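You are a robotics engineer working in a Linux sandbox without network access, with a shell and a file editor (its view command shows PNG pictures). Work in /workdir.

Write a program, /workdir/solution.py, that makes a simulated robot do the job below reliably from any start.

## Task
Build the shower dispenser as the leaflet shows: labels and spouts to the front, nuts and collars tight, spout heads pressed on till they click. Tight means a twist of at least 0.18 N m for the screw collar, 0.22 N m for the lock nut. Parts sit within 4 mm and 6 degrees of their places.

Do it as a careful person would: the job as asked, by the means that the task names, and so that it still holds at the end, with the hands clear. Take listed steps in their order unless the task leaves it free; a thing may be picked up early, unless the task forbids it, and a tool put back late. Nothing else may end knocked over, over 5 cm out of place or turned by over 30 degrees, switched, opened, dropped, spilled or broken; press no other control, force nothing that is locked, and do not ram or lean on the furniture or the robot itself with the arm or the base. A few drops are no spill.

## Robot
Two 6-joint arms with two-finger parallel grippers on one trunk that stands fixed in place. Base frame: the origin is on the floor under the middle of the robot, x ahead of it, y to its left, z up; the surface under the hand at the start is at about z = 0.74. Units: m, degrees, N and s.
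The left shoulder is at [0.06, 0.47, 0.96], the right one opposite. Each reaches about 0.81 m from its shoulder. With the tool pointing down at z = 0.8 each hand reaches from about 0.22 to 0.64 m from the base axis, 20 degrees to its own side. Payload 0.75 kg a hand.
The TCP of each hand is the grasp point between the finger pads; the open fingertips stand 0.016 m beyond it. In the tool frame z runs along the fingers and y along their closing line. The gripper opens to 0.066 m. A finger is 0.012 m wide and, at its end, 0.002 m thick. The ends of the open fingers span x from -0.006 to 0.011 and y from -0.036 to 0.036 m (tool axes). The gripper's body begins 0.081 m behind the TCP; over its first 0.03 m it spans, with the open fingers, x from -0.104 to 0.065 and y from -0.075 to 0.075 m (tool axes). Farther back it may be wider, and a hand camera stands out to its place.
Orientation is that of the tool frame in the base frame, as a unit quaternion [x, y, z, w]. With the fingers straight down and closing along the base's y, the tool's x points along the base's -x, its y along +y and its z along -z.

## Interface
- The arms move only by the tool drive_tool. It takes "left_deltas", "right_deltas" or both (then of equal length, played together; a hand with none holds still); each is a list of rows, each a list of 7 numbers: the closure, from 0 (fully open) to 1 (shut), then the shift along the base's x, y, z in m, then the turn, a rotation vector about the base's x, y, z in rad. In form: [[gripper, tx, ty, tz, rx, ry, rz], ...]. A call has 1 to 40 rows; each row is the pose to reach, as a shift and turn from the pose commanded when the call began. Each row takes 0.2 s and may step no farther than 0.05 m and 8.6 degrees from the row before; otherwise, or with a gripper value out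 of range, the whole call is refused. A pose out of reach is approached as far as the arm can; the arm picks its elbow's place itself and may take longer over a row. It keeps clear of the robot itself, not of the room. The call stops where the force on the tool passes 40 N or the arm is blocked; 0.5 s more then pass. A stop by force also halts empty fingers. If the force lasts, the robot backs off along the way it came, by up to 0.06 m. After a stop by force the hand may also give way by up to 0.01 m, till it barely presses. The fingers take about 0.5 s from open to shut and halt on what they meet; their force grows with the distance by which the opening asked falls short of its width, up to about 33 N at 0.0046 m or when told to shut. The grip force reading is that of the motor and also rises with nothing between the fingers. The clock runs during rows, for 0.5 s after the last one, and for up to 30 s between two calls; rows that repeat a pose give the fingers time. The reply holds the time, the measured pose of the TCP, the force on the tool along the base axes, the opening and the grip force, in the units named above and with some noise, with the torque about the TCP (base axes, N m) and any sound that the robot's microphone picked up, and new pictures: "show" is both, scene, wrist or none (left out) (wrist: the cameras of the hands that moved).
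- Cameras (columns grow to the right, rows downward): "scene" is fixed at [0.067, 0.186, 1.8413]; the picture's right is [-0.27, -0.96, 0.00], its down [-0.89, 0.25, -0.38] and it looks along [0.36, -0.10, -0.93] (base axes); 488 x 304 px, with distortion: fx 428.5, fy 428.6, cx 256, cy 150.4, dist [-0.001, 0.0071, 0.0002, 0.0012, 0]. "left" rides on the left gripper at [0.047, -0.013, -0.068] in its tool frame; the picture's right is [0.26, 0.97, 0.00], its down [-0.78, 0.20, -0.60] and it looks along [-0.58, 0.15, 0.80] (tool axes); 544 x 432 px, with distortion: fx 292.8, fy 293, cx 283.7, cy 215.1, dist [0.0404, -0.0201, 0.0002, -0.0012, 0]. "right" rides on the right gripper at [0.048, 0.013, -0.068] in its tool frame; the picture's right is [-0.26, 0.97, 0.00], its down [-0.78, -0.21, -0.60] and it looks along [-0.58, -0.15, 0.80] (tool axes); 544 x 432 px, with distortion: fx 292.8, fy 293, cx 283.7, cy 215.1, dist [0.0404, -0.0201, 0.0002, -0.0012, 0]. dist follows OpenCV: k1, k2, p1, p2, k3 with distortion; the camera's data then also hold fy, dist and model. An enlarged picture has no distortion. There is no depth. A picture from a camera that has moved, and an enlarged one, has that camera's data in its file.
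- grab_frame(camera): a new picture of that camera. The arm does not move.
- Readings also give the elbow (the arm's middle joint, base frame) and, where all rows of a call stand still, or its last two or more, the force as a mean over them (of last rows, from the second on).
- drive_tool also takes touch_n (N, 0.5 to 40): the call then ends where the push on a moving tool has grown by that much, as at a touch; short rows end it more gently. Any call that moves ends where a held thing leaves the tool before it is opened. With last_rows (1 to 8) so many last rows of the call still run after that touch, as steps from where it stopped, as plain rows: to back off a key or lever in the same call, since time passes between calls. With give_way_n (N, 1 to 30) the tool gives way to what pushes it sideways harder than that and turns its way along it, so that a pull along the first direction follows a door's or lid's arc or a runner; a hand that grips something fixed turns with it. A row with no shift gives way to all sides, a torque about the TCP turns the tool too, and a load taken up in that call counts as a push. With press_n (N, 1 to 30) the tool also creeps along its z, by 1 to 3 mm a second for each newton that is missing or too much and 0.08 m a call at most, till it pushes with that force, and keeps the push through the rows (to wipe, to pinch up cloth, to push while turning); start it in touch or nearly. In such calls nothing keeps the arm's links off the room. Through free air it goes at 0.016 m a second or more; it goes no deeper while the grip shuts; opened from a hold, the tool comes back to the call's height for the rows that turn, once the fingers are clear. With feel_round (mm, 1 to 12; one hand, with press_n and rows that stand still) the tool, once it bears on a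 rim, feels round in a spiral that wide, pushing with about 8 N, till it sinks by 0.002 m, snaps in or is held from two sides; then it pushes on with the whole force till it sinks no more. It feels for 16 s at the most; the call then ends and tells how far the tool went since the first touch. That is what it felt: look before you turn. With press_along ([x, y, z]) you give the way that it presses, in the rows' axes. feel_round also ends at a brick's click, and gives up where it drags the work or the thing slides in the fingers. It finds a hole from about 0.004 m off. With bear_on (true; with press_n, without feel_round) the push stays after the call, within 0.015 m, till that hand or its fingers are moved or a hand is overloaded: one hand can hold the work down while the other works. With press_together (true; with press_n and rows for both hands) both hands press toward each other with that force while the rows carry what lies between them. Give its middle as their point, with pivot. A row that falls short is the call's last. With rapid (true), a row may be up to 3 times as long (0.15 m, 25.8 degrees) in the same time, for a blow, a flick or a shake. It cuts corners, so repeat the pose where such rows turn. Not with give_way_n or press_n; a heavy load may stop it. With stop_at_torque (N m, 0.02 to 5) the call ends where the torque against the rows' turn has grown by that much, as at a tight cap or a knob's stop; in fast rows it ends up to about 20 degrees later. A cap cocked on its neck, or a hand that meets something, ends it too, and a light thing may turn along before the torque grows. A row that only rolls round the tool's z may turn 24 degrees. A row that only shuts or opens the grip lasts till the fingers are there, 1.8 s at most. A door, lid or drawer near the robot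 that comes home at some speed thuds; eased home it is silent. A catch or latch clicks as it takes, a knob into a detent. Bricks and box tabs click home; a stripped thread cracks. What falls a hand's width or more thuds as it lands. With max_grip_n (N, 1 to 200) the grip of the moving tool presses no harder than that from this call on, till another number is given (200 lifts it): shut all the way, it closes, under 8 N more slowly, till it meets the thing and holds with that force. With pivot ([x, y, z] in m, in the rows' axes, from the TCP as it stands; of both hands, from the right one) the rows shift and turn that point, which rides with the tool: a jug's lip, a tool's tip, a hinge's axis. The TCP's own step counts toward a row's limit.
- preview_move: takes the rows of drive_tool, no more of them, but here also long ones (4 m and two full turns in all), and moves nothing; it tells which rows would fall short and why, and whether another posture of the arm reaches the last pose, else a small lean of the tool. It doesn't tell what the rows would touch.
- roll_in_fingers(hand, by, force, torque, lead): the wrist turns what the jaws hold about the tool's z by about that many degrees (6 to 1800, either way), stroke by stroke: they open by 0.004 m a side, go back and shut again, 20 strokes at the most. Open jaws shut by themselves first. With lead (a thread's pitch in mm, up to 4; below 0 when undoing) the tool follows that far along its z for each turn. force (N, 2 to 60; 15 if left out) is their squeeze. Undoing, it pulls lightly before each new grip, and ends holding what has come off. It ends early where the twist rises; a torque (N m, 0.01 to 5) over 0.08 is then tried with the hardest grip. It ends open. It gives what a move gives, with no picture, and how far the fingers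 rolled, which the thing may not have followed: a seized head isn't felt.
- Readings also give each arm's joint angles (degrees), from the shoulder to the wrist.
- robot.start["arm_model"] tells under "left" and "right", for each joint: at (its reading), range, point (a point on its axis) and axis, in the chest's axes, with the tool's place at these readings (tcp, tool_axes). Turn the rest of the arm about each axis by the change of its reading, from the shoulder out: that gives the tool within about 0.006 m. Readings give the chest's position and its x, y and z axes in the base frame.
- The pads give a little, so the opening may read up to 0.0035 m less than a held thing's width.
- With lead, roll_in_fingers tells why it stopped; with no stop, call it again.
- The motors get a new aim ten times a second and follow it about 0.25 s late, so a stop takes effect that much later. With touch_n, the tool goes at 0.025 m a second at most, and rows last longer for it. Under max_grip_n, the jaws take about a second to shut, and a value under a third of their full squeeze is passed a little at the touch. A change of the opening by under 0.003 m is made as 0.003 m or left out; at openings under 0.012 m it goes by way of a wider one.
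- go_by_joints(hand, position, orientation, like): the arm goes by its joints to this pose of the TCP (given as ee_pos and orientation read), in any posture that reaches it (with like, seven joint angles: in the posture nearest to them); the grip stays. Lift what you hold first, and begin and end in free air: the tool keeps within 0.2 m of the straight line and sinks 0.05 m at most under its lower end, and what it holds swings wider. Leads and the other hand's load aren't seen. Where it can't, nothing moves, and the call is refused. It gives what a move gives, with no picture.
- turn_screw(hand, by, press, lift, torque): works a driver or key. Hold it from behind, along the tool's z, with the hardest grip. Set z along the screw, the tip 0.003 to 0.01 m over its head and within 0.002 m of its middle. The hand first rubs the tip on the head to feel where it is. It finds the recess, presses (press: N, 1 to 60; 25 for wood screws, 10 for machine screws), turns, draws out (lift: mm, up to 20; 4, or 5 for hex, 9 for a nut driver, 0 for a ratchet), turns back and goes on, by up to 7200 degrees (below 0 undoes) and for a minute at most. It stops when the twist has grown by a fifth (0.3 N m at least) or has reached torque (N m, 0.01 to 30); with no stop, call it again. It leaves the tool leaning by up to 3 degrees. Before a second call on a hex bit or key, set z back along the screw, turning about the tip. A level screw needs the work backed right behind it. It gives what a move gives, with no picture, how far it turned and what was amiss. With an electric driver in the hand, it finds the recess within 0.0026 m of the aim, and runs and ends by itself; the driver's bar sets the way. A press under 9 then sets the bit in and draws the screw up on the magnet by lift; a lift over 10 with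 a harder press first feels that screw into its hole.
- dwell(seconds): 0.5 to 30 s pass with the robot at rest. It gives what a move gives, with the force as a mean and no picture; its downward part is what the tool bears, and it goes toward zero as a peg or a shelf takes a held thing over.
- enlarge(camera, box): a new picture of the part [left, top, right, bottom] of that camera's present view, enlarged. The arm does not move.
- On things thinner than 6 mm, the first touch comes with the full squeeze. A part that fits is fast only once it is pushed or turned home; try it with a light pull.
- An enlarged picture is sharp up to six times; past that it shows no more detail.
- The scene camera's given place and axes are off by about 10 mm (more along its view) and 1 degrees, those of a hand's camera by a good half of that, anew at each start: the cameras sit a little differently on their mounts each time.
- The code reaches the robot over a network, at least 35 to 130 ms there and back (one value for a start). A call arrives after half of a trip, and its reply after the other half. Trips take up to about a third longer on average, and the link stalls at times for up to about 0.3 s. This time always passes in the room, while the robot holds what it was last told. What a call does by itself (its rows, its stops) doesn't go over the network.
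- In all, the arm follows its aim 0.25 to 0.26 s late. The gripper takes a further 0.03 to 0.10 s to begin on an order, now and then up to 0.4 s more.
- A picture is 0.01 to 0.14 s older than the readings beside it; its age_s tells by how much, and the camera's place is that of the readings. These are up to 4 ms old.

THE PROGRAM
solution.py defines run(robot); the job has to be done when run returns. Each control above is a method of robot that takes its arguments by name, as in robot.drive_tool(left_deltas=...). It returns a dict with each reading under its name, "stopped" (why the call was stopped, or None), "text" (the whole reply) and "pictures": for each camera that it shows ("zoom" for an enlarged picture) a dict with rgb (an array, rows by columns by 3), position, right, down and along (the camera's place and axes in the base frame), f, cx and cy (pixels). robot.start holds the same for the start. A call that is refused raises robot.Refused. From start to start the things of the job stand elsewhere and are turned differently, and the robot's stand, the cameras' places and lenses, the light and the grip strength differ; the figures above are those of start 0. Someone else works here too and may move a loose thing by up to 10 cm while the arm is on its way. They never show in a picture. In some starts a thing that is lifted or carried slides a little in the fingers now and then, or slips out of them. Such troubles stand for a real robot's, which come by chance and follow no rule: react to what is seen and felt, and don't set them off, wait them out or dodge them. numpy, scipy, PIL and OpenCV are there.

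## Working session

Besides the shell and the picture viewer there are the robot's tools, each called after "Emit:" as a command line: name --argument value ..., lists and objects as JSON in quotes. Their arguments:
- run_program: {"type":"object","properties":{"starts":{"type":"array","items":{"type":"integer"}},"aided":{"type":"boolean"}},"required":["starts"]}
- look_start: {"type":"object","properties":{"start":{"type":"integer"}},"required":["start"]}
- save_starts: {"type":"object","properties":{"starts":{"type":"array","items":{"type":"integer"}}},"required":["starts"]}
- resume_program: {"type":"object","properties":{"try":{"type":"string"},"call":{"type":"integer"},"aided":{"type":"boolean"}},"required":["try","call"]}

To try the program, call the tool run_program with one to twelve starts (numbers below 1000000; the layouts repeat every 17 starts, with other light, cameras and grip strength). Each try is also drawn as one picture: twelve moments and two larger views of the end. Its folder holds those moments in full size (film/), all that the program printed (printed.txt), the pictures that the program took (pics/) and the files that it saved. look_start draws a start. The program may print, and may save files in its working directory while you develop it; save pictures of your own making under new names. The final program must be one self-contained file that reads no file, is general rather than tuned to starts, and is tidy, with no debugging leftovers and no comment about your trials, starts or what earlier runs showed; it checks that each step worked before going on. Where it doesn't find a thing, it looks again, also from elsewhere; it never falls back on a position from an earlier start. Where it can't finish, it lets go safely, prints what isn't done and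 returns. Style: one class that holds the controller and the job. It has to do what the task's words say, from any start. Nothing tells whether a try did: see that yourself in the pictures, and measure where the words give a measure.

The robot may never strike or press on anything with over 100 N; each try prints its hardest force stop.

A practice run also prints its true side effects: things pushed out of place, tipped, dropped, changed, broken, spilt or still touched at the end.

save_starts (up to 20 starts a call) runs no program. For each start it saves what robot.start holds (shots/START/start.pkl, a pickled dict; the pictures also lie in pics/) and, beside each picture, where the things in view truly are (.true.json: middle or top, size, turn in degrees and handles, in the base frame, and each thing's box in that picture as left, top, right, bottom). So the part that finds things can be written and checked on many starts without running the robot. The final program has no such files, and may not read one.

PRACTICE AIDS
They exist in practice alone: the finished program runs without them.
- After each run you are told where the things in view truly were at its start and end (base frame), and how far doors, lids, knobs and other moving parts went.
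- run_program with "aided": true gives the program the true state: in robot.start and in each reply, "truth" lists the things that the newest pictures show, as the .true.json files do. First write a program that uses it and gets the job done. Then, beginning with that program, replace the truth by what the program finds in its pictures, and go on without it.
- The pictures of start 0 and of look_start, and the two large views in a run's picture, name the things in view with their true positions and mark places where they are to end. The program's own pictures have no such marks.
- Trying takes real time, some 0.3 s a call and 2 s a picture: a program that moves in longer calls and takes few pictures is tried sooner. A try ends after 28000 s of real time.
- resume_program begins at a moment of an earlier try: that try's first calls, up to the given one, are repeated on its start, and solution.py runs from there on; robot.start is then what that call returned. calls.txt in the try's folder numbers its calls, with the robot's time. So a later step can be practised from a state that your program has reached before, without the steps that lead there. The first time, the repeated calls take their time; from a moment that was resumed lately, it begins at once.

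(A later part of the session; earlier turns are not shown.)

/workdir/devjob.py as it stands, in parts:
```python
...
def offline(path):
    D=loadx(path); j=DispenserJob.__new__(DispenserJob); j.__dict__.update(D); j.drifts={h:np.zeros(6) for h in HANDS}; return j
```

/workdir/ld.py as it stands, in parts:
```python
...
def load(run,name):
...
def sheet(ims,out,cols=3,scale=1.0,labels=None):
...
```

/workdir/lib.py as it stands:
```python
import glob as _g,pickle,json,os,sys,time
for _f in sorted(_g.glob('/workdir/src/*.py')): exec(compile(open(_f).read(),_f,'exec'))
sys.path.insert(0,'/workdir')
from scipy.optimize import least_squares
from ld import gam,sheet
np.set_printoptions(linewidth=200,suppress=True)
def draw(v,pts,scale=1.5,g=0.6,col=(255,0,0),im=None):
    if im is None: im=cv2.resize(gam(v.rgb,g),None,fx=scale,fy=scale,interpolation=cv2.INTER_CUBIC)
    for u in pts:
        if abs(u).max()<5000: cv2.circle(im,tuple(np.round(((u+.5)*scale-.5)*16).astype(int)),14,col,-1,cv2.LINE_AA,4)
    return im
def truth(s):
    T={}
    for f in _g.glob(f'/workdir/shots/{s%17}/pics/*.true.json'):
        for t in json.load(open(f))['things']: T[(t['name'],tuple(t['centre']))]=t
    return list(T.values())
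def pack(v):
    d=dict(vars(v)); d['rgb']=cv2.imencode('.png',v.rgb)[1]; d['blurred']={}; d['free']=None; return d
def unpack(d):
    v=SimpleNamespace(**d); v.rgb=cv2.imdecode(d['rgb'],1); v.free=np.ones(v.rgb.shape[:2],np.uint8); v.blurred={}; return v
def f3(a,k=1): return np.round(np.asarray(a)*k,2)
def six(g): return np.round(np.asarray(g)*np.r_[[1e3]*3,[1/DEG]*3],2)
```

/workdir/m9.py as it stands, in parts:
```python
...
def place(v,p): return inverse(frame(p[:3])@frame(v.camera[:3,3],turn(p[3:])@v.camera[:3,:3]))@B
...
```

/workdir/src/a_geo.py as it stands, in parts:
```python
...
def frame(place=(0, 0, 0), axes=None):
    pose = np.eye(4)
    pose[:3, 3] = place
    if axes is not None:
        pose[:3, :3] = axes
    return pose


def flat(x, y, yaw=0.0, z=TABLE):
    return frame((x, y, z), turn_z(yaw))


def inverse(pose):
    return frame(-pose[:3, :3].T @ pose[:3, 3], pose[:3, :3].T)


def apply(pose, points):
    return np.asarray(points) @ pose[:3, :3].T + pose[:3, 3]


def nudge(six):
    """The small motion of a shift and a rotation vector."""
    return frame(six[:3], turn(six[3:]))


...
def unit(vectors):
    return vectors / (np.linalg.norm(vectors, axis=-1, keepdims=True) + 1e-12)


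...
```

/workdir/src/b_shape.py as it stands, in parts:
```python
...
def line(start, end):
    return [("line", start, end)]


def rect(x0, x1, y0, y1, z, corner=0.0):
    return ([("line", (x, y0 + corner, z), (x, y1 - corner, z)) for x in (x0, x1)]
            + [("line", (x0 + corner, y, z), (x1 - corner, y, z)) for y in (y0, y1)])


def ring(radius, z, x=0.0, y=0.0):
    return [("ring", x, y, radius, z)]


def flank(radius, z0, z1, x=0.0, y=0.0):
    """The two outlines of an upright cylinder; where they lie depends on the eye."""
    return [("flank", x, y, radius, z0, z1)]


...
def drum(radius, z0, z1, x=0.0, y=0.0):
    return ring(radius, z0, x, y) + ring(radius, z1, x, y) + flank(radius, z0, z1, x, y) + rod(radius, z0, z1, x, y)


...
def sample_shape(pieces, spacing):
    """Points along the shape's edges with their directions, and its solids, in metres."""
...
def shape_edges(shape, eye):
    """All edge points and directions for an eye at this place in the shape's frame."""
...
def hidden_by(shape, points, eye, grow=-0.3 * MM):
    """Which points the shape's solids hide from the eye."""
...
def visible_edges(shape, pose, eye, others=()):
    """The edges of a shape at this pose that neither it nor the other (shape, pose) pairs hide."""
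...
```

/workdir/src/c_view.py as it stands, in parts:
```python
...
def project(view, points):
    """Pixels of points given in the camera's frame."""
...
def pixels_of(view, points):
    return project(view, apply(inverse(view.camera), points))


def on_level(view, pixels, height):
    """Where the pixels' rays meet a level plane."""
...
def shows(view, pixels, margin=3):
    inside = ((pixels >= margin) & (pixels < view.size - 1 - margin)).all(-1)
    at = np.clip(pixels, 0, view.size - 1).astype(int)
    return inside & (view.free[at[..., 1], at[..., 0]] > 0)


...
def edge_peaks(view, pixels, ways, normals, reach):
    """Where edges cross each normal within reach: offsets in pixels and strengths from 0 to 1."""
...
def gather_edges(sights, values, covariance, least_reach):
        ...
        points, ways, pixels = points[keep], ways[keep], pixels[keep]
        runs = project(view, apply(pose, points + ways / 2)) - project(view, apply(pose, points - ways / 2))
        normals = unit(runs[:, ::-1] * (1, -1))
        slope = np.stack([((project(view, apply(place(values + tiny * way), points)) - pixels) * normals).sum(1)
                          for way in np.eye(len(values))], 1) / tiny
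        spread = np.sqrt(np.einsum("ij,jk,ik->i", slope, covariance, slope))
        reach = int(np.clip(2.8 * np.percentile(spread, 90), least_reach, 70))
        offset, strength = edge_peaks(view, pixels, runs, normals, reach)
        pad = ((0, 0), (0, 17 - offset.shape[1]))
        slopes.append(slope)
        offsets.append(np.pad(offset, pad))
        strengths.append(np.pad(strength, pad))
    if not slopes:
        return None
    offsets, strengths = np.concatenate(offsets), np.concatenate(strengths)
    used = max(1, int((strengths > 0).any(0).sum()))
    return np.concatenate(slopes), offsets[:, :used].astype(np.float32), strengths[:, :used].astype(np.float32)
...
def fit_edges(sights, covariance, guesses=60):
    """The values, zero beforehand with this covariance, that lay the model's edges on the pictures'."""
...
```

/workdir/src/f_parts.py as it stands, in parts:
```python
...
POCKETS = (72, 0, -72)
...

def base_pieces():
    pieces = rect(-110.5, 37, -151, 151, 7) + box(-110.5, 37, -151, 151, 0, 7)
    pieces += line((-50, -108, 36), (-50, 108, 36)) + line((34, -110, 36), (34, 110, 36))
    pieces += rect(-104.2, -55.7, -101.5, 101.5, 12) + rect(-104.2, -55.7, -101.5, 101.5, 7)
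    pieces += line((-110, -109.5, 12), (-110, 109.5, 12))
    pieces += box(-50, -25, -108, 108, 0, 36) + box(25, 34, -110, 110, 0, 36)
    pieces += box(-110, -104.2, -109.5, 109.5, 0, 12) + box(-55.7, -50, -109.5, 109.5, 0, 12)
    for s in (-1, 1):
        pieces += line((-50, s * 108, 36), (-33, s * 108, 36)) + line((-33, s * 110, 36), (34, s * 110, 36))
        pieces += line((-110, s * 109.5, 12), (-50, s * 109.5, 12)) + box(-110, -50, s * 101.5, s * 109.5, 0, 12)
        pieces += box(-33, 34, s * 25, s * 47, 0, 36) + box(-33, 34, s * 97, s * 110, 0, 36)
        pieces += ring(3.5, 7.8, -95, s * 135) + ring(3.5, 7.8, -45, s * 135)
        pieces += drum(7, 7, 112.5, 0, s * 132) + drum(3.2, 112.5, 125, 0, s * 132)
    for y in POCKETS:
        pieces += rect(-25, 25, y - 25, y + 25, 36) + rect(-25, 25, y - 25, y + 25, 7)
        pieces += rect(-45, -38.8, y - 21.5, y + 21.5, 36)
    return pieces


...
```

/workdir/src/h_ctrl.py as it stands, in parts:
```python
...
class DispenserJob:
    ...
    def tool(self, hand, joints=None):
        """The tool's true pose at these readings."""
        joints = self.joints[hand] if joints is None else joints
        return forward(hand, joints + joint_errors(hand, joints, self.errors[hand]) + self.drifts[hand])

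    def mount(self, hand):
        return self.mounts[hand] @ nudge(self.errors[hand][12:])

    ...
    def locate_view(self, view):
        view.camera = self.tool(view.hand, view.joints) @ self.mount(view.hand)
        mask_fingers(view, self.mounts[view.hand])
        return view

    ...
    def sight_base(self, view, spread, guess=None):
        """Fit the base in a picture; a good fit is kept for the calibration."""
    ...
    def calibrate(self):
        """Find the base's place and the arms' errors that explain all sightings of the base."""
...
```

```bash
cd /workdir; cat >> lib.py <<'E'
def freefit(views,build,place,G,gsig,n_pose,psig,iters=6,reach0=6,groups=None,spacing=4,ps=None,wid0=2.5,others=None):
    """joint fit of named geometry G (build(ns)->pieces) and per-group pose values; place(v,p)->model in camera"""
    global steps_along
    keep_steps=steps_along
    steps_along=lambda l,sp:(np.arange(max(2,round(round(l+.137,-1)/sp)))+.5)/max(2,round(round(l+.137,-1)/sp))
    groups=groups or list(range(len(views))); ng=max(groups)+1
    g0=np.array(list(G.values()),float); g=g0.copy(); ps=np.zeros((ng,n_pose)) if ps is None else ps.copy(); k=len(g)
    gs=np.array([gsig.get(n,gsig['*']) for n in G]); mk=lambda g:sample_shape(build(SimpleNamespace(**dict(zip(G,g)))),spacing)
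    for it in range(iters):
        wid=max(0.7,wid0*0.7**it)
        H=np.zeros((k+ng*n_pose,)*2); b=np.zeros(len(H)); S=mk(g); Sd=[mk(g+1e-3*e) for e in np.eye(k)]; sh=[]
        for v,gi in zip(views,groups):
            M=place(v,ps[gi]); eye=inverse(M)[:3,3]
            pts,ways=shape_edges(S,eye); px=project(v,apply(M,pts))
            keep=shows(v,px)&~hidden_by(S,pts,eye)
            if keep.sum()<3: sh.append(0); continue
            runs=(project(v,apply(M,pts+ways/2))-project(v,apply(M,pts-ways/2)))[keep]; n=unit(runs[:,::-1]*(1,-1)); px=px[keep]
            J=np.zeros((len(px),k+n_pose))
            for a in range(k):
                q=shape_edges(Sd[a],eye)[0]
                if len(q)==len(pts): J[:,a]=((project(v,apply(M,q[keep]))-px)*n).sum(1)/1e-3
            for a in range(n_pose):
                J[:,k+a]=((project(v,apply(place(v,ps[gi]+1e-5*np.eye(n_pose)[a]),pts[keep]))-px)*n).sum(1)/1e-5
            off,st=edge_peaks(v,px,runs,n,int(max(reach0,3*wid))); v.blurred={}
            vote=st/(1+(off/wid)**2)**2; bi=vote.argmax(1); vote=vote[np.arange(len(bi)),bi]; off=off[np.arange(len(bi)),bi]
            ix=np.r_[np.arange(k),k+gi*n_pose+np.arange(n_pose)]; w=vote/max(1,wid**2)
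            H[np.ix_(ix,ix)]+=(J.T*w)@J; b[ix]+=(w*off)@J; sh.append(vote.mean())
        pr=1/np.r_[gs,np.tile(psig,ng)]**2
        d=np.linalg.solve(H+np.diag(pr),b-pr*np.r_[g-g0,ps.ravel()])
        g+=d[:k]; ps+=d[k:].reshape(ng,n_pose)
    sd=np.sqrt(np.diag(np.linalg.inv(H+np.diag(pr))))[:k]; S=mk(g); steps_along=keep_steps
    print('share',np.round(sh,2) if len(sh)<20 else np.mean(sh)); print(', '.join(f'{n}={a:.2f}'+('?' if s>.3 else '') for n,a,s in zip(G,g,sd)))
    return dict(zip(G,g)),ps,S
E
cat > m11.py <<'E'
exec(open('/workdir/devjob.py').read())
V=[];J=[]
for st in (0,3,4):
    j=offline(f'runs/008_start{st}'); j.mounts,j.errors,j.base,S=pickle.load(open(f'cal{st}.pkl','rb'))
    for v,s in zip([v for v in j.views[6:] if v.tag==''],S): j.locate_view(v); v.seen=s.seen; v.s=s; V.append(v)
    j.sightings=S; j.views=None; J.append(j)
G=dict(px0=-110.5,px1=37,py=151,pz=7,bx0=-50,bx1=34,by=110,by0=108,sz=36,hx=25,hy=25,fz=7,sx0=-45,sx1=-38.8,sy=21.5,rx0=-104.2,rx1=-55.7,ry=101.5,rz=12,rf=7,ox0=-110,oy=109.5,cx0=-95,cx1=-45,cy=135,cr=3.5,cz=7.8,qy=132,qx=0,qr=7,qz=112.5,tr=3.2,tz=125,pb=0)
def build(d):
    P=rect(d.px0,d.px1,-d.py,d.py,d.pz)+box(d.px0,d.px1,-d.py,d.py,d.pb,d.pz)+rect(d.px0,d.px1,-d.py,d.py,d.pb)
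    P+=line((d.bx0,-d.by0,d.sz),(d.bx0,d.by0,d.sz))+line((d.bx1,-d.by,36),(d.bx1,d.by,36))
    P+=rect(d.rx0,d.rx1,-d.ry,d.ry,d.rz)+rect(d.rx0,d.rx1,-d.ry,d.ry,d.rf)+line((d.ox0,-d.oy,d.rz),(d.ox0,d.oy,d.rz))
    P+=box(d.bx0,-d.hx,-d.by0,d.by0,0,min(36,d.sz))+box(d.hx,d.bx1,-d.by,d.by,0,36)+box(d.ox0,d.rx0,-d.oy,d.oy,0,d.rz)+box(d.rx1,d.bx0,-d.oy,d.oy,0,d.rz)
    for s in (-1,1):
        P+=line((d.bx0,s*d.by0,d.sz),(-33,s*d.by0,d.sz))+line((-33,s*d.by,36),(d.bx1,s*d.by,36))+line((d.ox0,s*d.oy,d.rz),(d.bx0,s*d.oy,d.rz))+box(d.ox0,d.bx0,s*d.ry,s*d.oy,0,d.rz)
        P+=box(-33,d.bx1,s*d.hy,s*(72-d.hy),0,36)+box(-33,d.bx1,s*(72+d.hy),s*d.by,0,36)
        P+=ring(d.cr,d.cz,d.cx0,s*d.cy)+ring(d.cr,d.cz,d.cx1,s*d.cy)+drum(d.qr,d.pz,d.qz,d.qx,s*d.qy)+drum(d.tr,d.qz,d.tz,d.qx,s*d.qy)
    for y in POCKETS: P+=rect(-d.hx,d.hx,y-d.hy,y+d.hy,36)+rect(-d.hx,d.hx,y-d.hy,y+d.hy,d.fz)+rect(d.sx0,d.sx1,y-d.sy,y+d.sy,d.sz)
    return P
g,ps,S=freefit(V,build,lambda v,p:v.seen@nudge(p),G,{'*':3},6,np.r_[[.02]*3,[5*DEG]*3],iters=7)
for v,p in zip(V,ps): v.s.seen=v.seen@nudge(p)
pickle.dump((g,[v.s.seen for v in V]),open('m11.pkl','wb'))
for j in J:
    j.calibrate(); R=[gap(j.tool(s.hand,s.joints)@j.mount(s.hand)@s.seen,j.base) for s in j.sightings]
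    print(f3(j.base[:2,3],1e3),'mean',six(np.mean(R,0)),'sd',six(np.std(R,0)),six(np.abs(R).max(0)))
    for h in HANDS: print(f3(j.errors[h][:12]/DEG),six(j.errors[h][12:]))
ims=[]
for i in (3,4,8,25,50,100):
    v=V[i]; M=v.s.seen; p,_=visible_edges(S,np.eye(4),inverse(M)[:3,3]); px=project(v,apply(M,p)); ims.append(draw(v,px[shows(v,px)][::2],1.7,.45)[:430])
sheet(ims,'v/a.png',cols=2)
E
time python m11.py
```

```text
share 0.6607770379799777
px0=-111.99, px1=37.87, py=151.93, pz=5.08, bx0=-49.92, bx1=33.99, by=109.90, by0=109.91, sz=36.10, hx=24.85, hy=24.97, fz=6.79, sx0=-44.94, sx1=-38.90, sy=21.40, rx0=-104.46, rx1=-55.89, ry=101.46, rz=12.08, rf=6.13, ox0=-111.03, oy=109.65, cx0=-95.27, cx1=-45.32, cy=134.98, cr=3.54, cz=7.51, qy=132.09, qx=0.19, qr=6.80, qz=112.37, tr=2.47, tz=125.36, pb=2.15
[431.87  29.57] mean [ 0.04  0.07  0.07  0.09 -0.04  0.03] sd [0.3  0.32 0.34 0.12 0.18 0.06] [0.64 0.84 1.08 0.41 0.5  0.15]
[ 1.38  0.14  0.11 -3.15  0.24  2.39  0.   -0.01  0.03 -0.19 -0.1  -0.  ] [-0.11  0.15  0.09 -0.31 -0.05  0.01]
[-1.02  0.08 -0.13  2.23  2.69  0.67  0.   -0.   -0.01 -0.16 -0.08 -0.  ] [ 0.08  0.18  0.12 -0.31  0.14  0.08]
[537.43 -66.42] mean [-0.06  0.04 -0.05  0.04  0.08  0.02] sd [0.25 0.2  0.28 0.08 0.09 0.06] [0.71 0.42 0.82 0.2  0.38 0.12]
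[-0.14 -0.21  0.32 -0.5   0.66  0.32  0.    0.01 -0.02 -0.01  0.01 -0.  ] [-0.05  0.13  0.03 -0.16 -0.08 -0.03]
[-0.24 -0.06  0.19  1.75 -0.57  1.64  0.   -0.01 -0.03 -0.05 -0.12 -0.  ] [ 0.03  0.16  0.09 -0.28  0.18  0.14]
[435.67 129.42] mean [ 0.   -0.03  0.1  -0.02 -0.02 -0.01] sd [0.31 0.3  0.35 0.15 0.13 0.08] [0.63 1.04 1.75 0.47 0.27 0.21]
[ 1.74  0.41 -0.58 -3.68  0.2  -0.96  0.   -0.    0.02  0.09 -0.06 -0.  ] [-0.12  0.15  0.19 -0.17 -0.1  -0.01]
[ 0.57  0.39  0.14 -1.72  0.53 -4.71  0.   -0.03 -0.03 -0.24 -0.2  -0.  ] [ 0.11  0.18  0.11 -0.13  0.08 -0.07]
real	0m20.247s
user	0m37.097s
sys	0m0.297s
```

View /workdir/v/a.png

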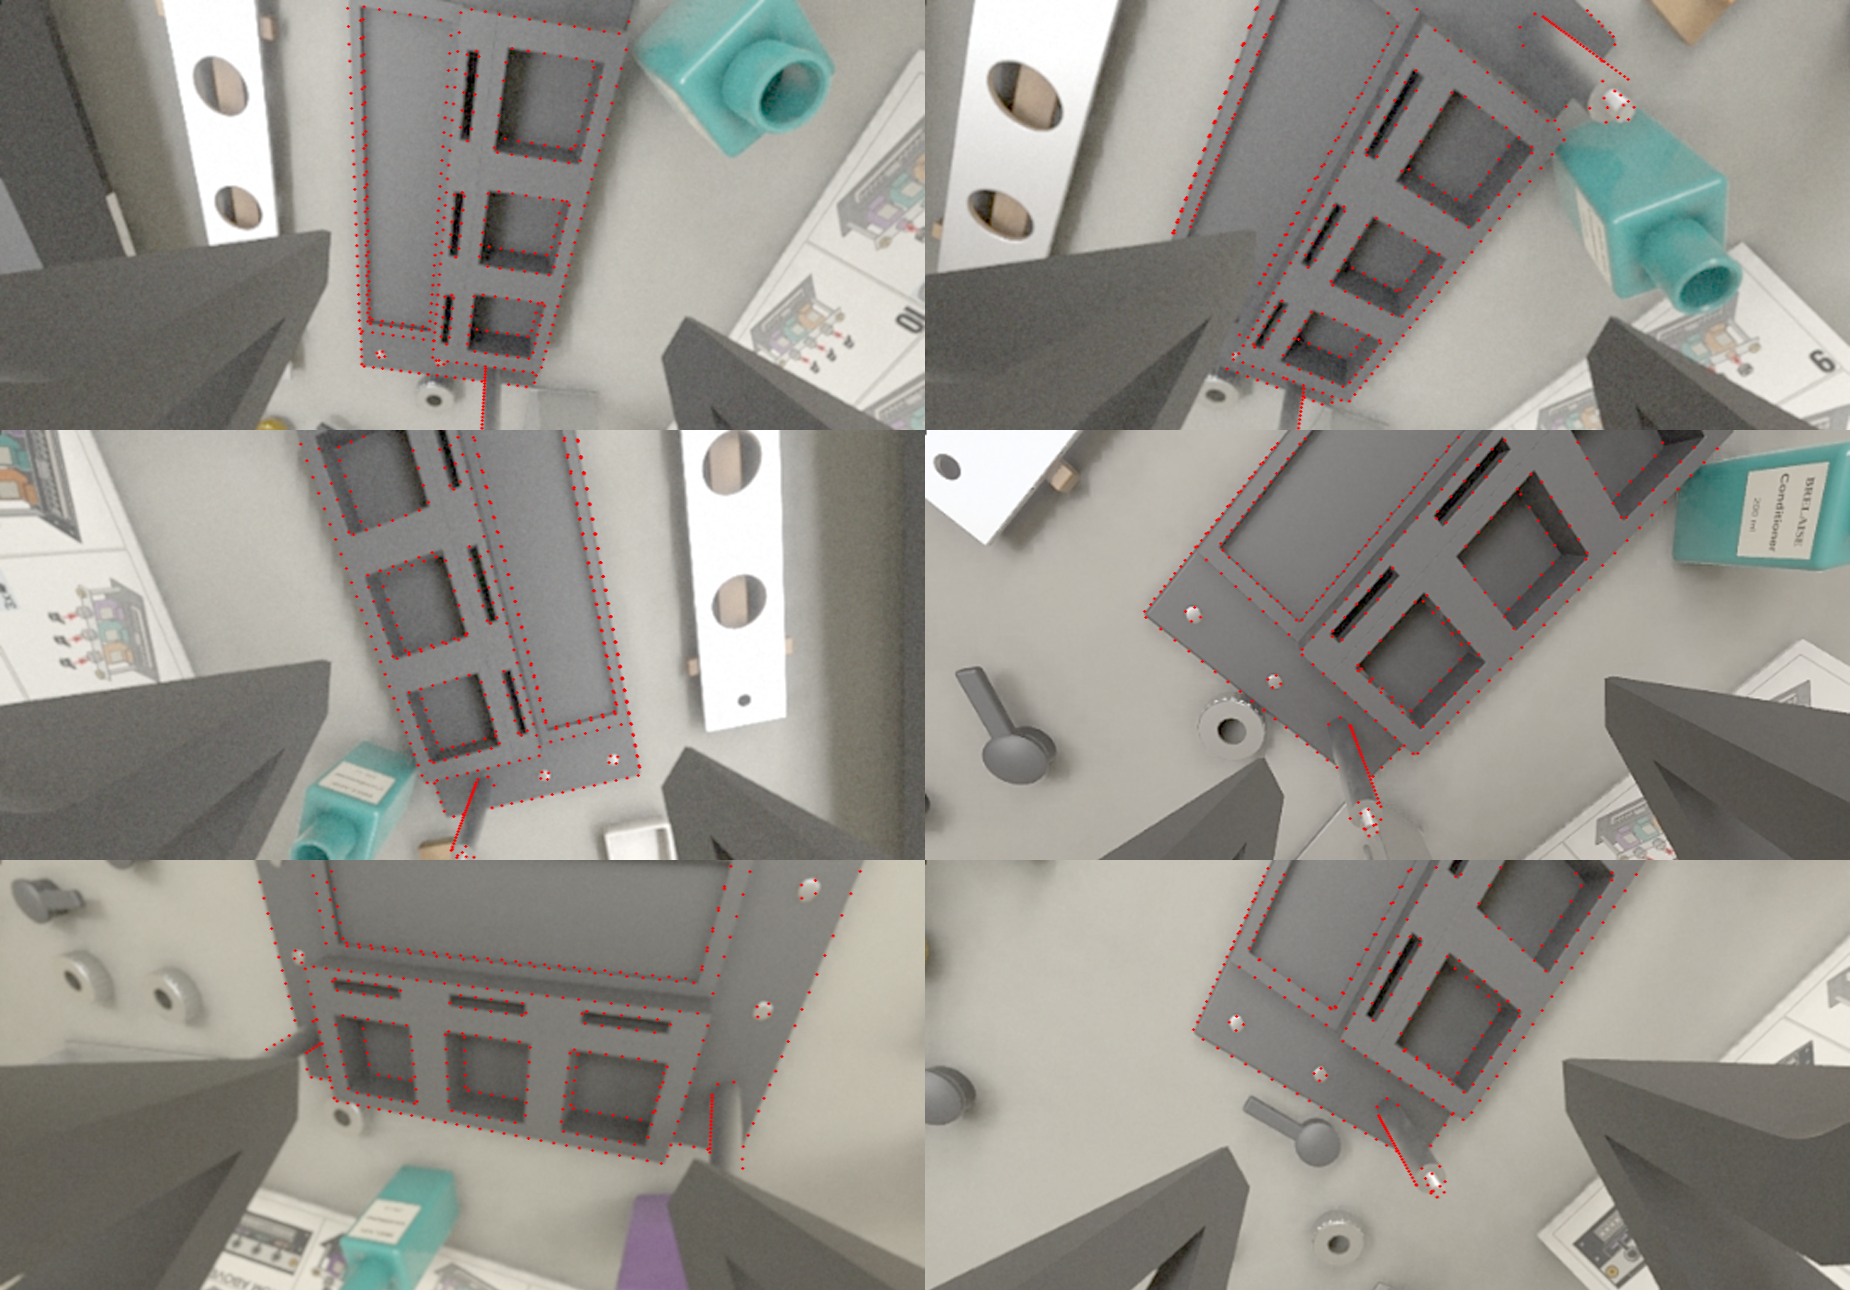

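```bash
cd /workdir; python - <<'E'
s=open('/workdir/src/f_parts.py').read()
a=s.index('def base_pieces'); b=s.index('BASE = ')
s=s[:a]+'''def base_pieces():
    pieces = rect(-112, 38, -152, 152, 6) + rect(-112, 38, -152, 152, 0.5) + box(-112, 38, -152, 152, 0, 6)
    pieces += rect(-50, 34, -110, 110, 36) + box(-50, -25, -110, 110, 0, 36) + box(25, 34, -110, 110, 0, 36)
    pieces += rect(-104.5, -55.7, -101.5, 101.5, 12) + rect(-104.5, -55.7, -101.5, 101.5, 6)
    pieces += box(-111, -104.5, -109.5, 109.5, 0, 12) + box(-55.7, -50, -109.5, 109.5, 0, 12)
    for s in (-1, 1):
        pieces += line((-111, s * 109.5, 12), (-50, s * 109.5, 12)) + box(-111, -50, s * 101.5, s * 109.5, 0, 12)
        pieces += box(-25, 25, s * 25, s * 47, 0, 36) + box(-25, 25, s * 97, s * 110, 0, 36)
        pieces += ring(3.5, 7.5, -95.2, s * 135) + ring(3.5, 7.5, -45.2, s * 135)
        pieces += drum(6.9, 6, 112.3, 0, s * 132) + drum(2.6, 112.3, 125.3, 0, s * 132)
    for y in POCKETS:
        pieces += rect(-24.9, 24.9, y - 24.9, y + 24.9, 36) + rect(-24.9, 24.9, y - 24.9, y + 24.9, 6.5)
        pieces += rect(-45, -39, y - 21.4, y + 21.4, 36)
    return pieces


'''+s[b:]
open('/workdir/src/f_parts.py','w').write(s)
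E
cat > t9.py <<'E'
exec(open('/workdir/devjob.py').read())
for st in (3,4,0):
    j=offline(f'runs/008_start{st}'); j.mounts,j.errors,j.base,S=pickle.load(open(f'cal{st}.pkl','rb'))
    V=[v for v in j.views[6:] if v.tag=='']
    for it in range(2):
        j.sightings=[]
        for v in V: j.locate_view(v); j.sight_base(v,np.r_[[3*MM]*3,[.7*DEG]*3])
        j.calibrate()
    R=[gap(j.tool(s.hand,s.joints)@j.mount(s.hand)@s.seen,j.base) for s in j.sightings]
    print(f3(j.base[:2,3],1e3),'mean',six(np.mean(R,0)),'sd',six(np.std(R,0)),six(np.abs(R).max(0)))
    pickle.dump((j.mounts,j.errors,j.base,j.sightings),open(f'cal{st}.pkl','wb'))
Z=[v for v in j.views if v.tag]
print([(i,v.tag) for i,v in enumerate(Z)][::4])
sheet([gam(v.rgb,.7)[::-1,::-1] for v in Z[:16]],'v/a.png',cols=4,scale=.88,labels=range(16))
sheet([gam(v.rgb,.7)[::-1,::-1] for v in Z[16:]],'v/b.png',cols=4,scale=.88,labels=range(16,40))
E
python t9.py
```

```text
[538.25 -66.4 ] mean [-0.03  0.02 -0.04  0.01  0.03  0.01] sd [0.25 0.24 0.31 0.1  0.09 0.07] [0.58 0.75 0.62 0.24 0.19 0.17]
[436.56 129.55] mean [ 0.03 -0.04  0.06 -0.03 -0.08 -0.01] sd [0.31 0.33 0.34 0.15 0.12 0.08] [0.76 1.34 1.   0.37 0.32 0.21]
[432.85  29.72] mean [ 0.07  0.06  0.03  0.09 -0.08  0.03] sd [0.28 0.33 0.32 0.14 0.17 0.07] [0.6  0.91 0.86 0.59 0.44 0.16]
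[(0, 'shampoo flask'), (4, 'body wash sign'), (8, 'drip pan'), (12, 'drip grid'), (16, 'pump insert'), (20, 'screw collar'), (24, 'spout head'), (28, 'lock nut')]
```

View /workdir/v/a.png

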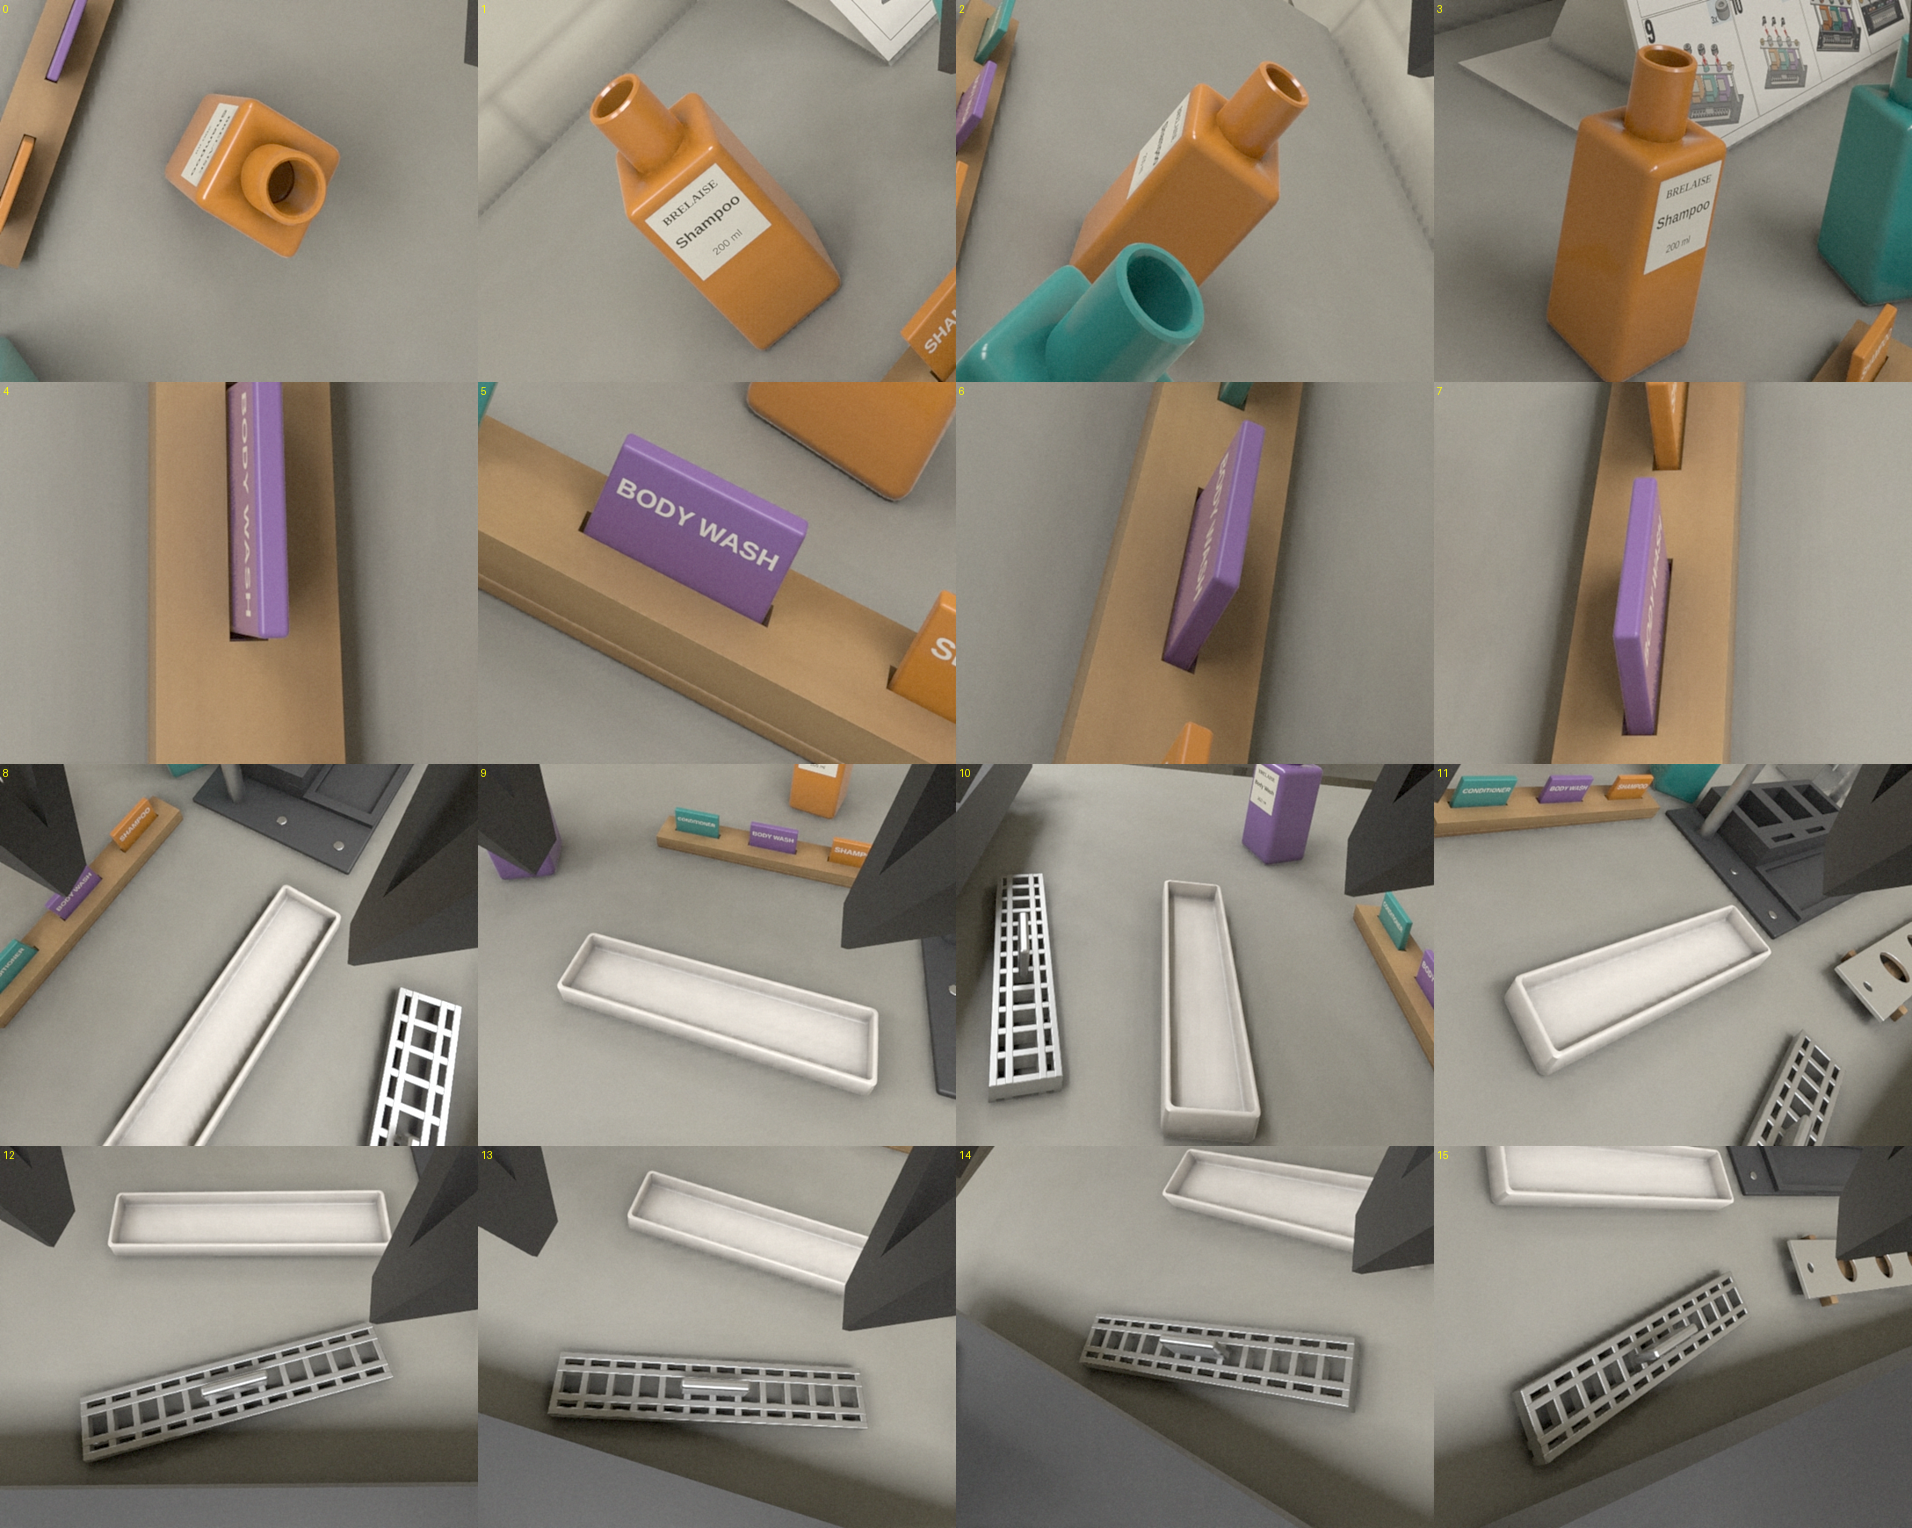

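View /workdir/v/b.png

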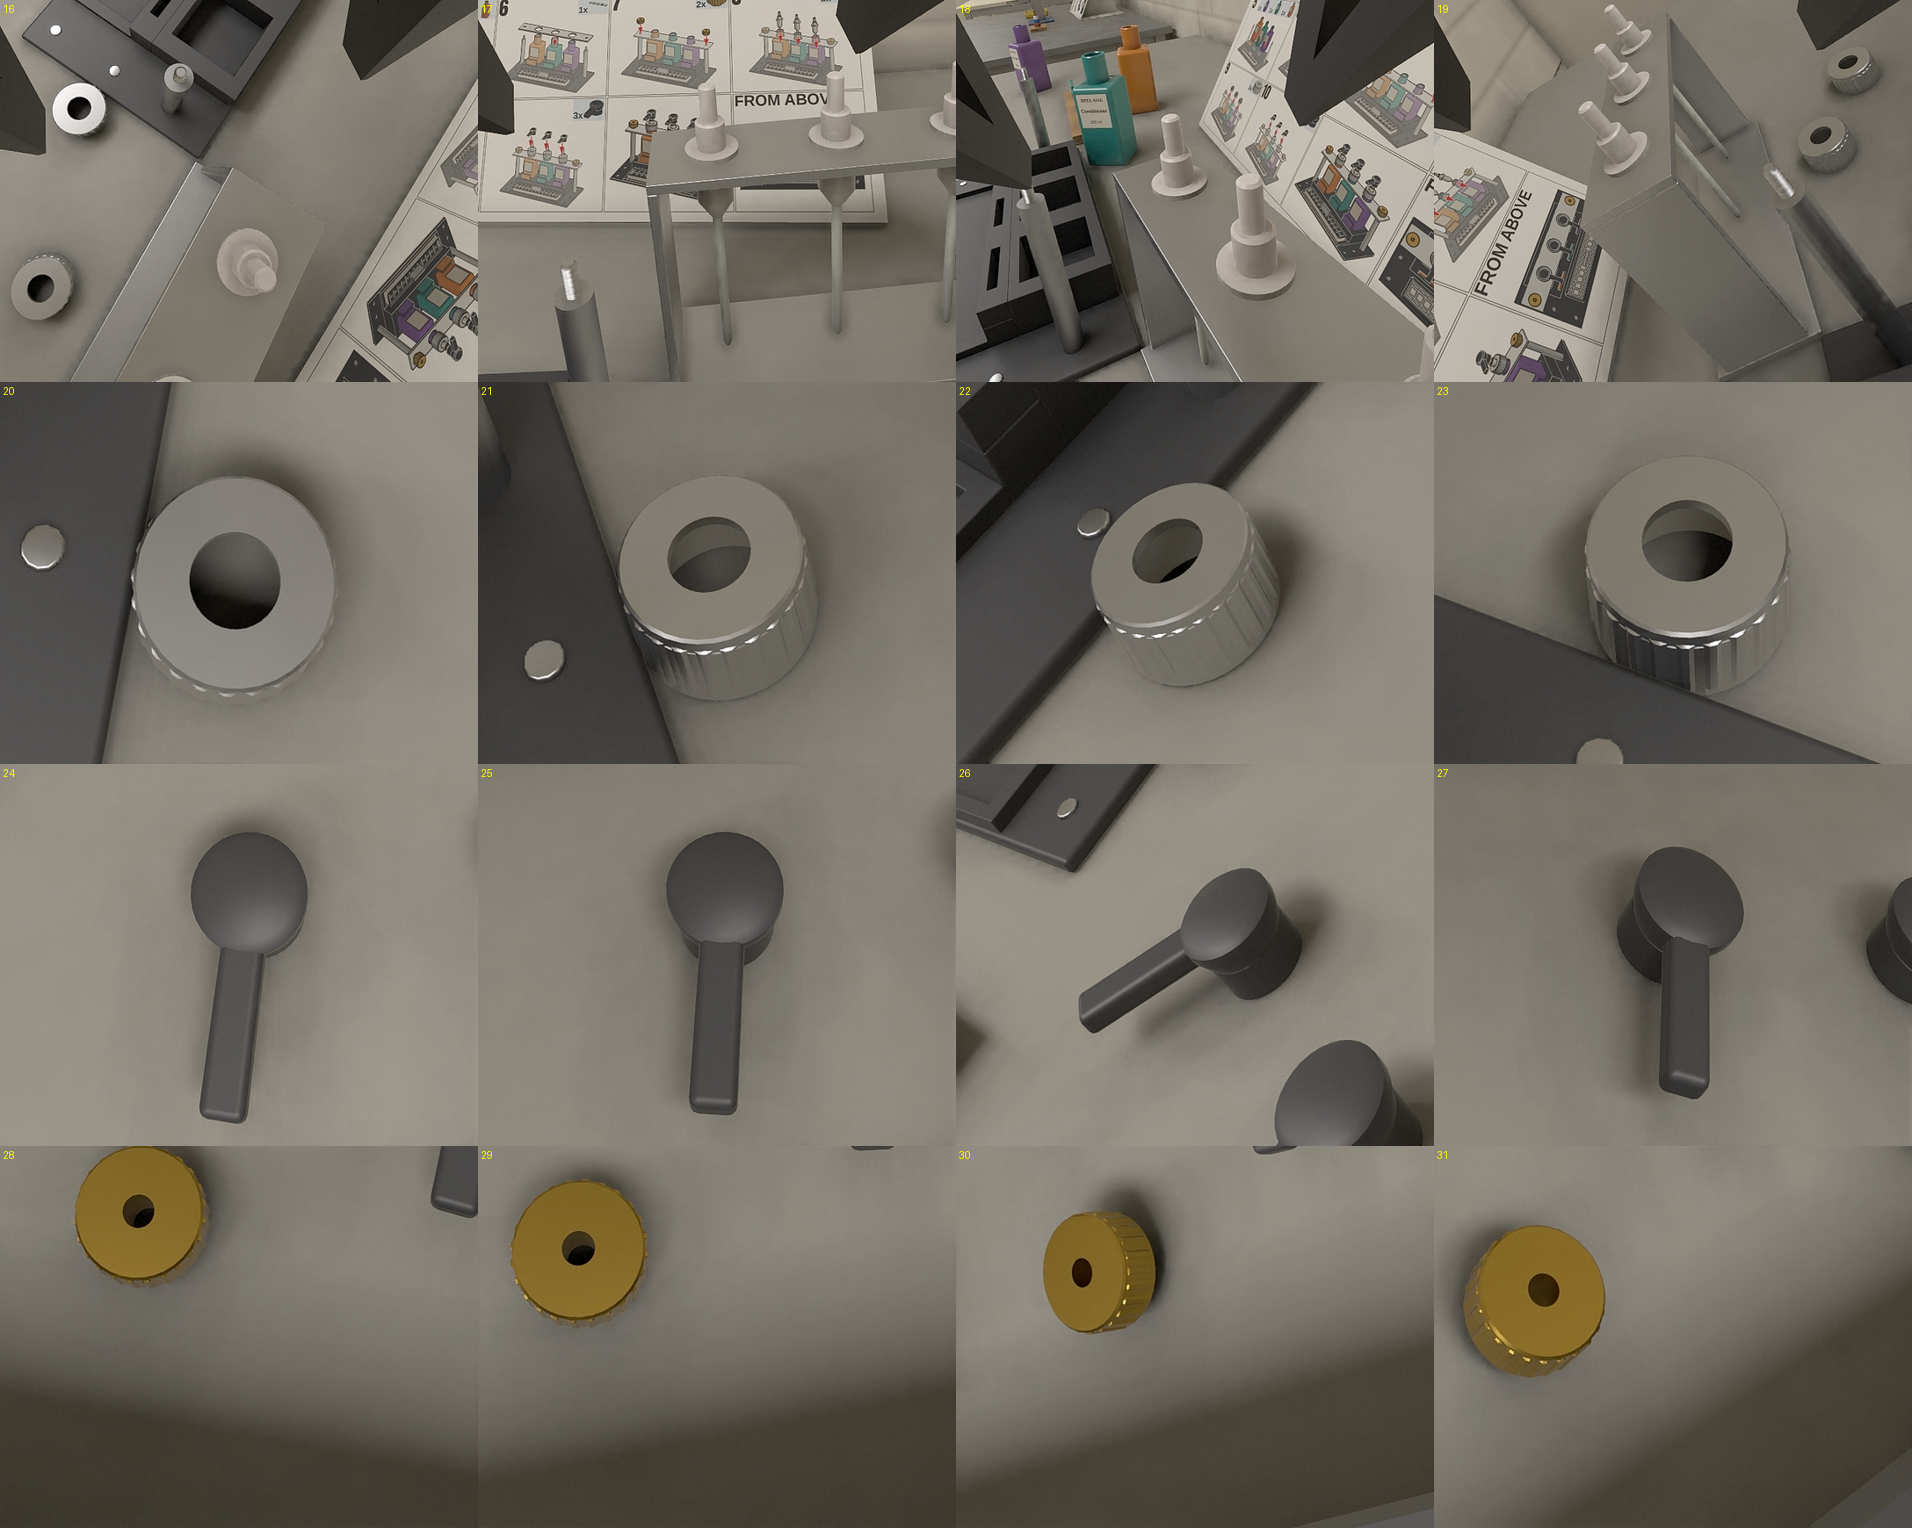

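```bash
cd /workdir; cat > m12.py <<'E'
exec(open('/workdir/devjob.py').read())
j=offline('runs/008_start0'); j.mounts,j.errors,j.base,S=pickle.load(open('cal0.pkl','rb'))
Z=[j.locate_view(v) for v in j.views if v.tag]
def flask(d):
    c=d.h-d.c; P=ring(d.nr,131)+ring(d.ni,131)+flank(d.nr,d.z+2,131)+rod(d.nr,0,131)+ring(d.nr,d.z+1)
    P+=box(-d.h,d.h,-c,c,0,d.z-2)+box(-c,c,-d.h,d.h,0,d.z-2)+rect(-d.b,d.b,-d.b,d.b,1,4)+rect(-d.t,d.t,-d.t,d.t,d.z-1,4)
    for a in (-c,c):
        for b in (-c,c): P+=flank(d.c,3,d.z-4,a,b)+rod(d.c,0,d.z-2,a,b)
    for y in (-d.ly,d.ly): P+=line((-d.h,y,d.l0),(-d.h,y,d.l1))
    for z in (d.l0,d.l1): P+=line((-d.h,-d.ly,z),(-d.h,d.ly,z))
    return P
def sign(d):
    P=rect(-d.t,d.t,-d.w,d.w,d.z,0)+box(-d.t,d.t,-d.w,d.w,0,d.z)+rect(-d.st,d.st,-d.sw,d.sw,d.rz)
    for a in (-d.t,d.t):
        for b in (-d.w,d.w): P+=line((a,b,d.rz),(a,b,d.z))
    for a in (-d.rw,d.rw): P+=line((a,-60,d.rz),(a,60,d.rz))+line((a,-60,0),(a,60,0))
    return P+box(-d.rw,d.rw,-100,100,0,d.rz)
def pan(d):
    return rect(-d.a,d.a,-d.b,d.b,d.z,4)+rect(-d.ai,d.ai,-d.bi,d.bi,d.z,3)+rect(-d.a,d.a,-d.b,d.b,.5,4)+rect(-d.ai,d.ai,-d.bi,d.bi,d.f,3)+box(-d.a,-d.ai,-d.b,d.b,0,d.z)+box(d.ai,d.a,-d.b,d.b,0,d.z)+box(-d.a,d.a,d.bi,d.b,0,d.z)+box(-d.a,d.a,-d.bi,-d.b,0,d.z)+box(-d.a,d.a,-d.b,d.b,0,d.f)
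def grid(d):
    P=rect(-d.a,d.a,-d.b,d.b,d.z)+box(-d.a,d.a,-d.b,d.b,0,d.z)+rect(-d.t,d.t,-d.w,d.w,d.tz)+box(-d.t,d.t,-d.w,d.w,0,d.tz)+rect(-d.a,d.a,-d.b,d.b,0)
    for x in (d.x1,d.x2,d.x3):
        for s in (-1,1): P+=line((s*x,-d.b,d.z),(s*x,d.b,d.z))
    for k in range(-5,6):
        for s in (-1,1): P+=line((-d.x3,k*d.p+s*d.u,d.z),(d.x3,k*d.p+s*d.u,d.z))
    return P
def pump(d):
    P=drum(d.r1,d.z2,160)+drum(d.r2,d.z3,d.z2)+drum(d.r3,d.z4,d.z3)+flank(d.r4,d.z5,d.z4-4)+flank(d.r5,12,70)
    P+=rect(-d.a,d.a,-d.b,d.c,d.z4)+box(-d.a,d.a,-d.b,d.c,d.z4-d.t,d.z4)+rect(-d.a,d.a,-d.b,d.c,d.z4-d.t)+rect(-d.a2,d.a2,-d.b,d.c,d.f)
    return P
def collar(d): return ring(d.r,d.z)+ring(d.h,d.z)+flank(d.R,1,d.z-2)+ring(d.R,.3)+rod(d.R,0,d.z-1)
def head(d):
    return ring(d.r,d.z)+rod(d.r,d.z-2,d.z)+ring(d.s,.3)+flank(d.s,0,9)+rod(d.s,0,d.z)+line((-14,d.w,d.z1),(-d.l,d.w,d.z2))+line((-14,-d.w,d.z1),(-d.l,-d.w,d.z2))+line((-d.l,-d.w+1,d.z2),(-d.l,d.w-1,d.z2))+line((-14,d.w,d.z1-d.t),(-d.l,d.w,d.z2-d.t))+line((-14,-d.w,d.z1-d.t),(-d.l,-d.w,d.z2-d.t))+box(-d.l,0,-d.w,d.w,d.z2-d.t,d.z2)
hp=flat(.311,-.209,-37*DEG)@frame((.0165,0,0))
n0=on_level(Z[28],[543-138/.88,431-66/.88],.758)
JOBS=[(0,flask,dict(h=24,c=4,nr=12,ni=9.5,z=104,b=23,t=23,ly=19,l0=55,l1=95),flat(.588,.272,-14*DEG),2),
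(4,sign,dict(t=2.3,w=20.3,z=37.7,st=3.2,sw=22,rz=16,rw=14),flat(.492,.304,-2*DEG),1),
(8,pan,dict(a=23,b=100,z=18,ai=20.5,bi=97.5,f=2),flat(.34,.317,-2*DEG),3),
(12,grid,dict(a=17.5,b=94,z=10,t=2,w=18,tz=28,x1=14.5,x2=9.5,x3=6.5,p=15.4,u=1.5),flat(.226,.327,13*DEG),2),
(16,pump,dict(r1=4,z2=143,r2=6.5,z3=130,r3=13,z4=128,r4=8,z5=108,r5=2,a=22,b=150,c=30,t=3,a2=25,f=3),flat(.506,-.152,4*DEG),1.5),
(20,collar,dict(r=16.3,h=7.3,z=18.5,R=17),flat(.391,-.139),1),
(24,head,dict(r=13.5,z=19,s=11.5,w=5,l=46.5,z1=19,z2=19,t=6),hp,1),
(28,collar,dict(r=14.5,h=3.5,z=18,R=15),flat(*n0[:2]),1)]
ims=[]
for i,b,G,P0,sp in JOBS:
    if len(sys.argv)>1 and str(i) not in sys.argv[1:]: continue
    V=Z[i:i+4]; S=sample_shape(b(SimpleNamespace(**G)),sp)
    f=fit_edges([(v,lambda p,v=v:visible_edges(S,P0@nudge(p),v.camera[:3,3]),lambda p,v=v:inverse(v.camera)@P0@nudge(p)) for v in V],[.003,.003,.0007,.001,.001,.02],200); P=P0@nudge(f.values); print(b.__name__,six(f.values),round(f.share,2))
    g,ps,S=freefit(V,b,lambda v,p:inverse(v.camera)@P@nudge(p),G,{'*':3},6,np.r_[[.001]*3,[.25*DEG]*3],iters=12,spacing=sp,wid0=12)
    for v,p in zip(V,ps):
        pts,_=visible_edges(S,P@nudge(p),v.camera[:3,3]); ims.append(draw(v,pixels_of(v,apply(P@nudge(p),pts)),.88,.7)[::-1,::-1])
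sheet(ims[:16],'v/a.png',cols=4)
if len(ims)>16: sheet(ims[16:],'v/b.png',cols=4)
E
sed -i 's/pad = ((0, 0), (0, 17 - offset.shape\[1\]))/pad = ((0, 0), (0, 17 - offset.shape[1]))/' src/c_view.py; python m12.py
```

```text
flask [-3.05 -2.07  0.16 -0.   -0.01 -1.23] 0.22
share [0.57 0.5  0.42 0.26]
h=23.82, c=4.87, nr=12.82, ni=9.50, z=102.97, b=23.00?, t=21.66, ly=18.12, l0=52.56, l1=92.85
sign [-3.1   0.55 -0.29  0.04 -0.11 -0.53] 0.18
share [0.59 0.67 0.37 0.43]
t=2.25, w=20.32, z=34.52, st=3.06, sw=21.59, rz=10.64, rw=15.54
pan [-3.05  0.78 -1.34 -0.02  0.02 -0.11] 0.46
share [0.6  0.69 0.66 0.7 ]
a=22.91, b=100.76, z=16.14, ai=20.33, bi=98.20, f=1.72
grid [-2.06  2.71 -0.65  0.09  0.   -0.24] 0.44
share [0.7  0.66 0.68 0.59]
a=17.51, b=94.61, z=8.44, t=1.72, w=19.21, tz=24.10?, x1=13.54, x2=10.07, x3=6.06, p=15.46, u=1.95
pump [-6.28 -0.01  0.17  0.   -0.01 -0.29] 0.21
share [0.7  0.75 0.65 0.53]
r1=4.04, z2=142.47, r2=7.00, z3=129.51, r3=12.79, z4=126.61, r4=7.98?, z5=108.00?, r5=2.44, a=23.94, b=148.97?, c=29.93, t=0.00, a2=29.68, f=5.92?
collar [-5.48  0.08  0.79 -0.01 -0.02 -0.  ] 0.23
share [0.65 0.65 0.61 0.57]
r=16.50, h=7.64, z=18.34, R=16.96
head [-4.95 -3.12  0.28  0.02  0.04 -0.66] 0.33
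share [0.63 0.6  0.64 0.54]
r=13.55, z=18.99, s=11.43, w=4.85, l=45.49, z1=18.58, z2=18.69, t=5.18
collar [ 2.23 -0.51 -0.66 -0.01 -0.01  0.  ] 0.19
share [0.33 0.36 0.36 0.27]
r=13.42, h=3.29, z=16.27, R=13.66
```

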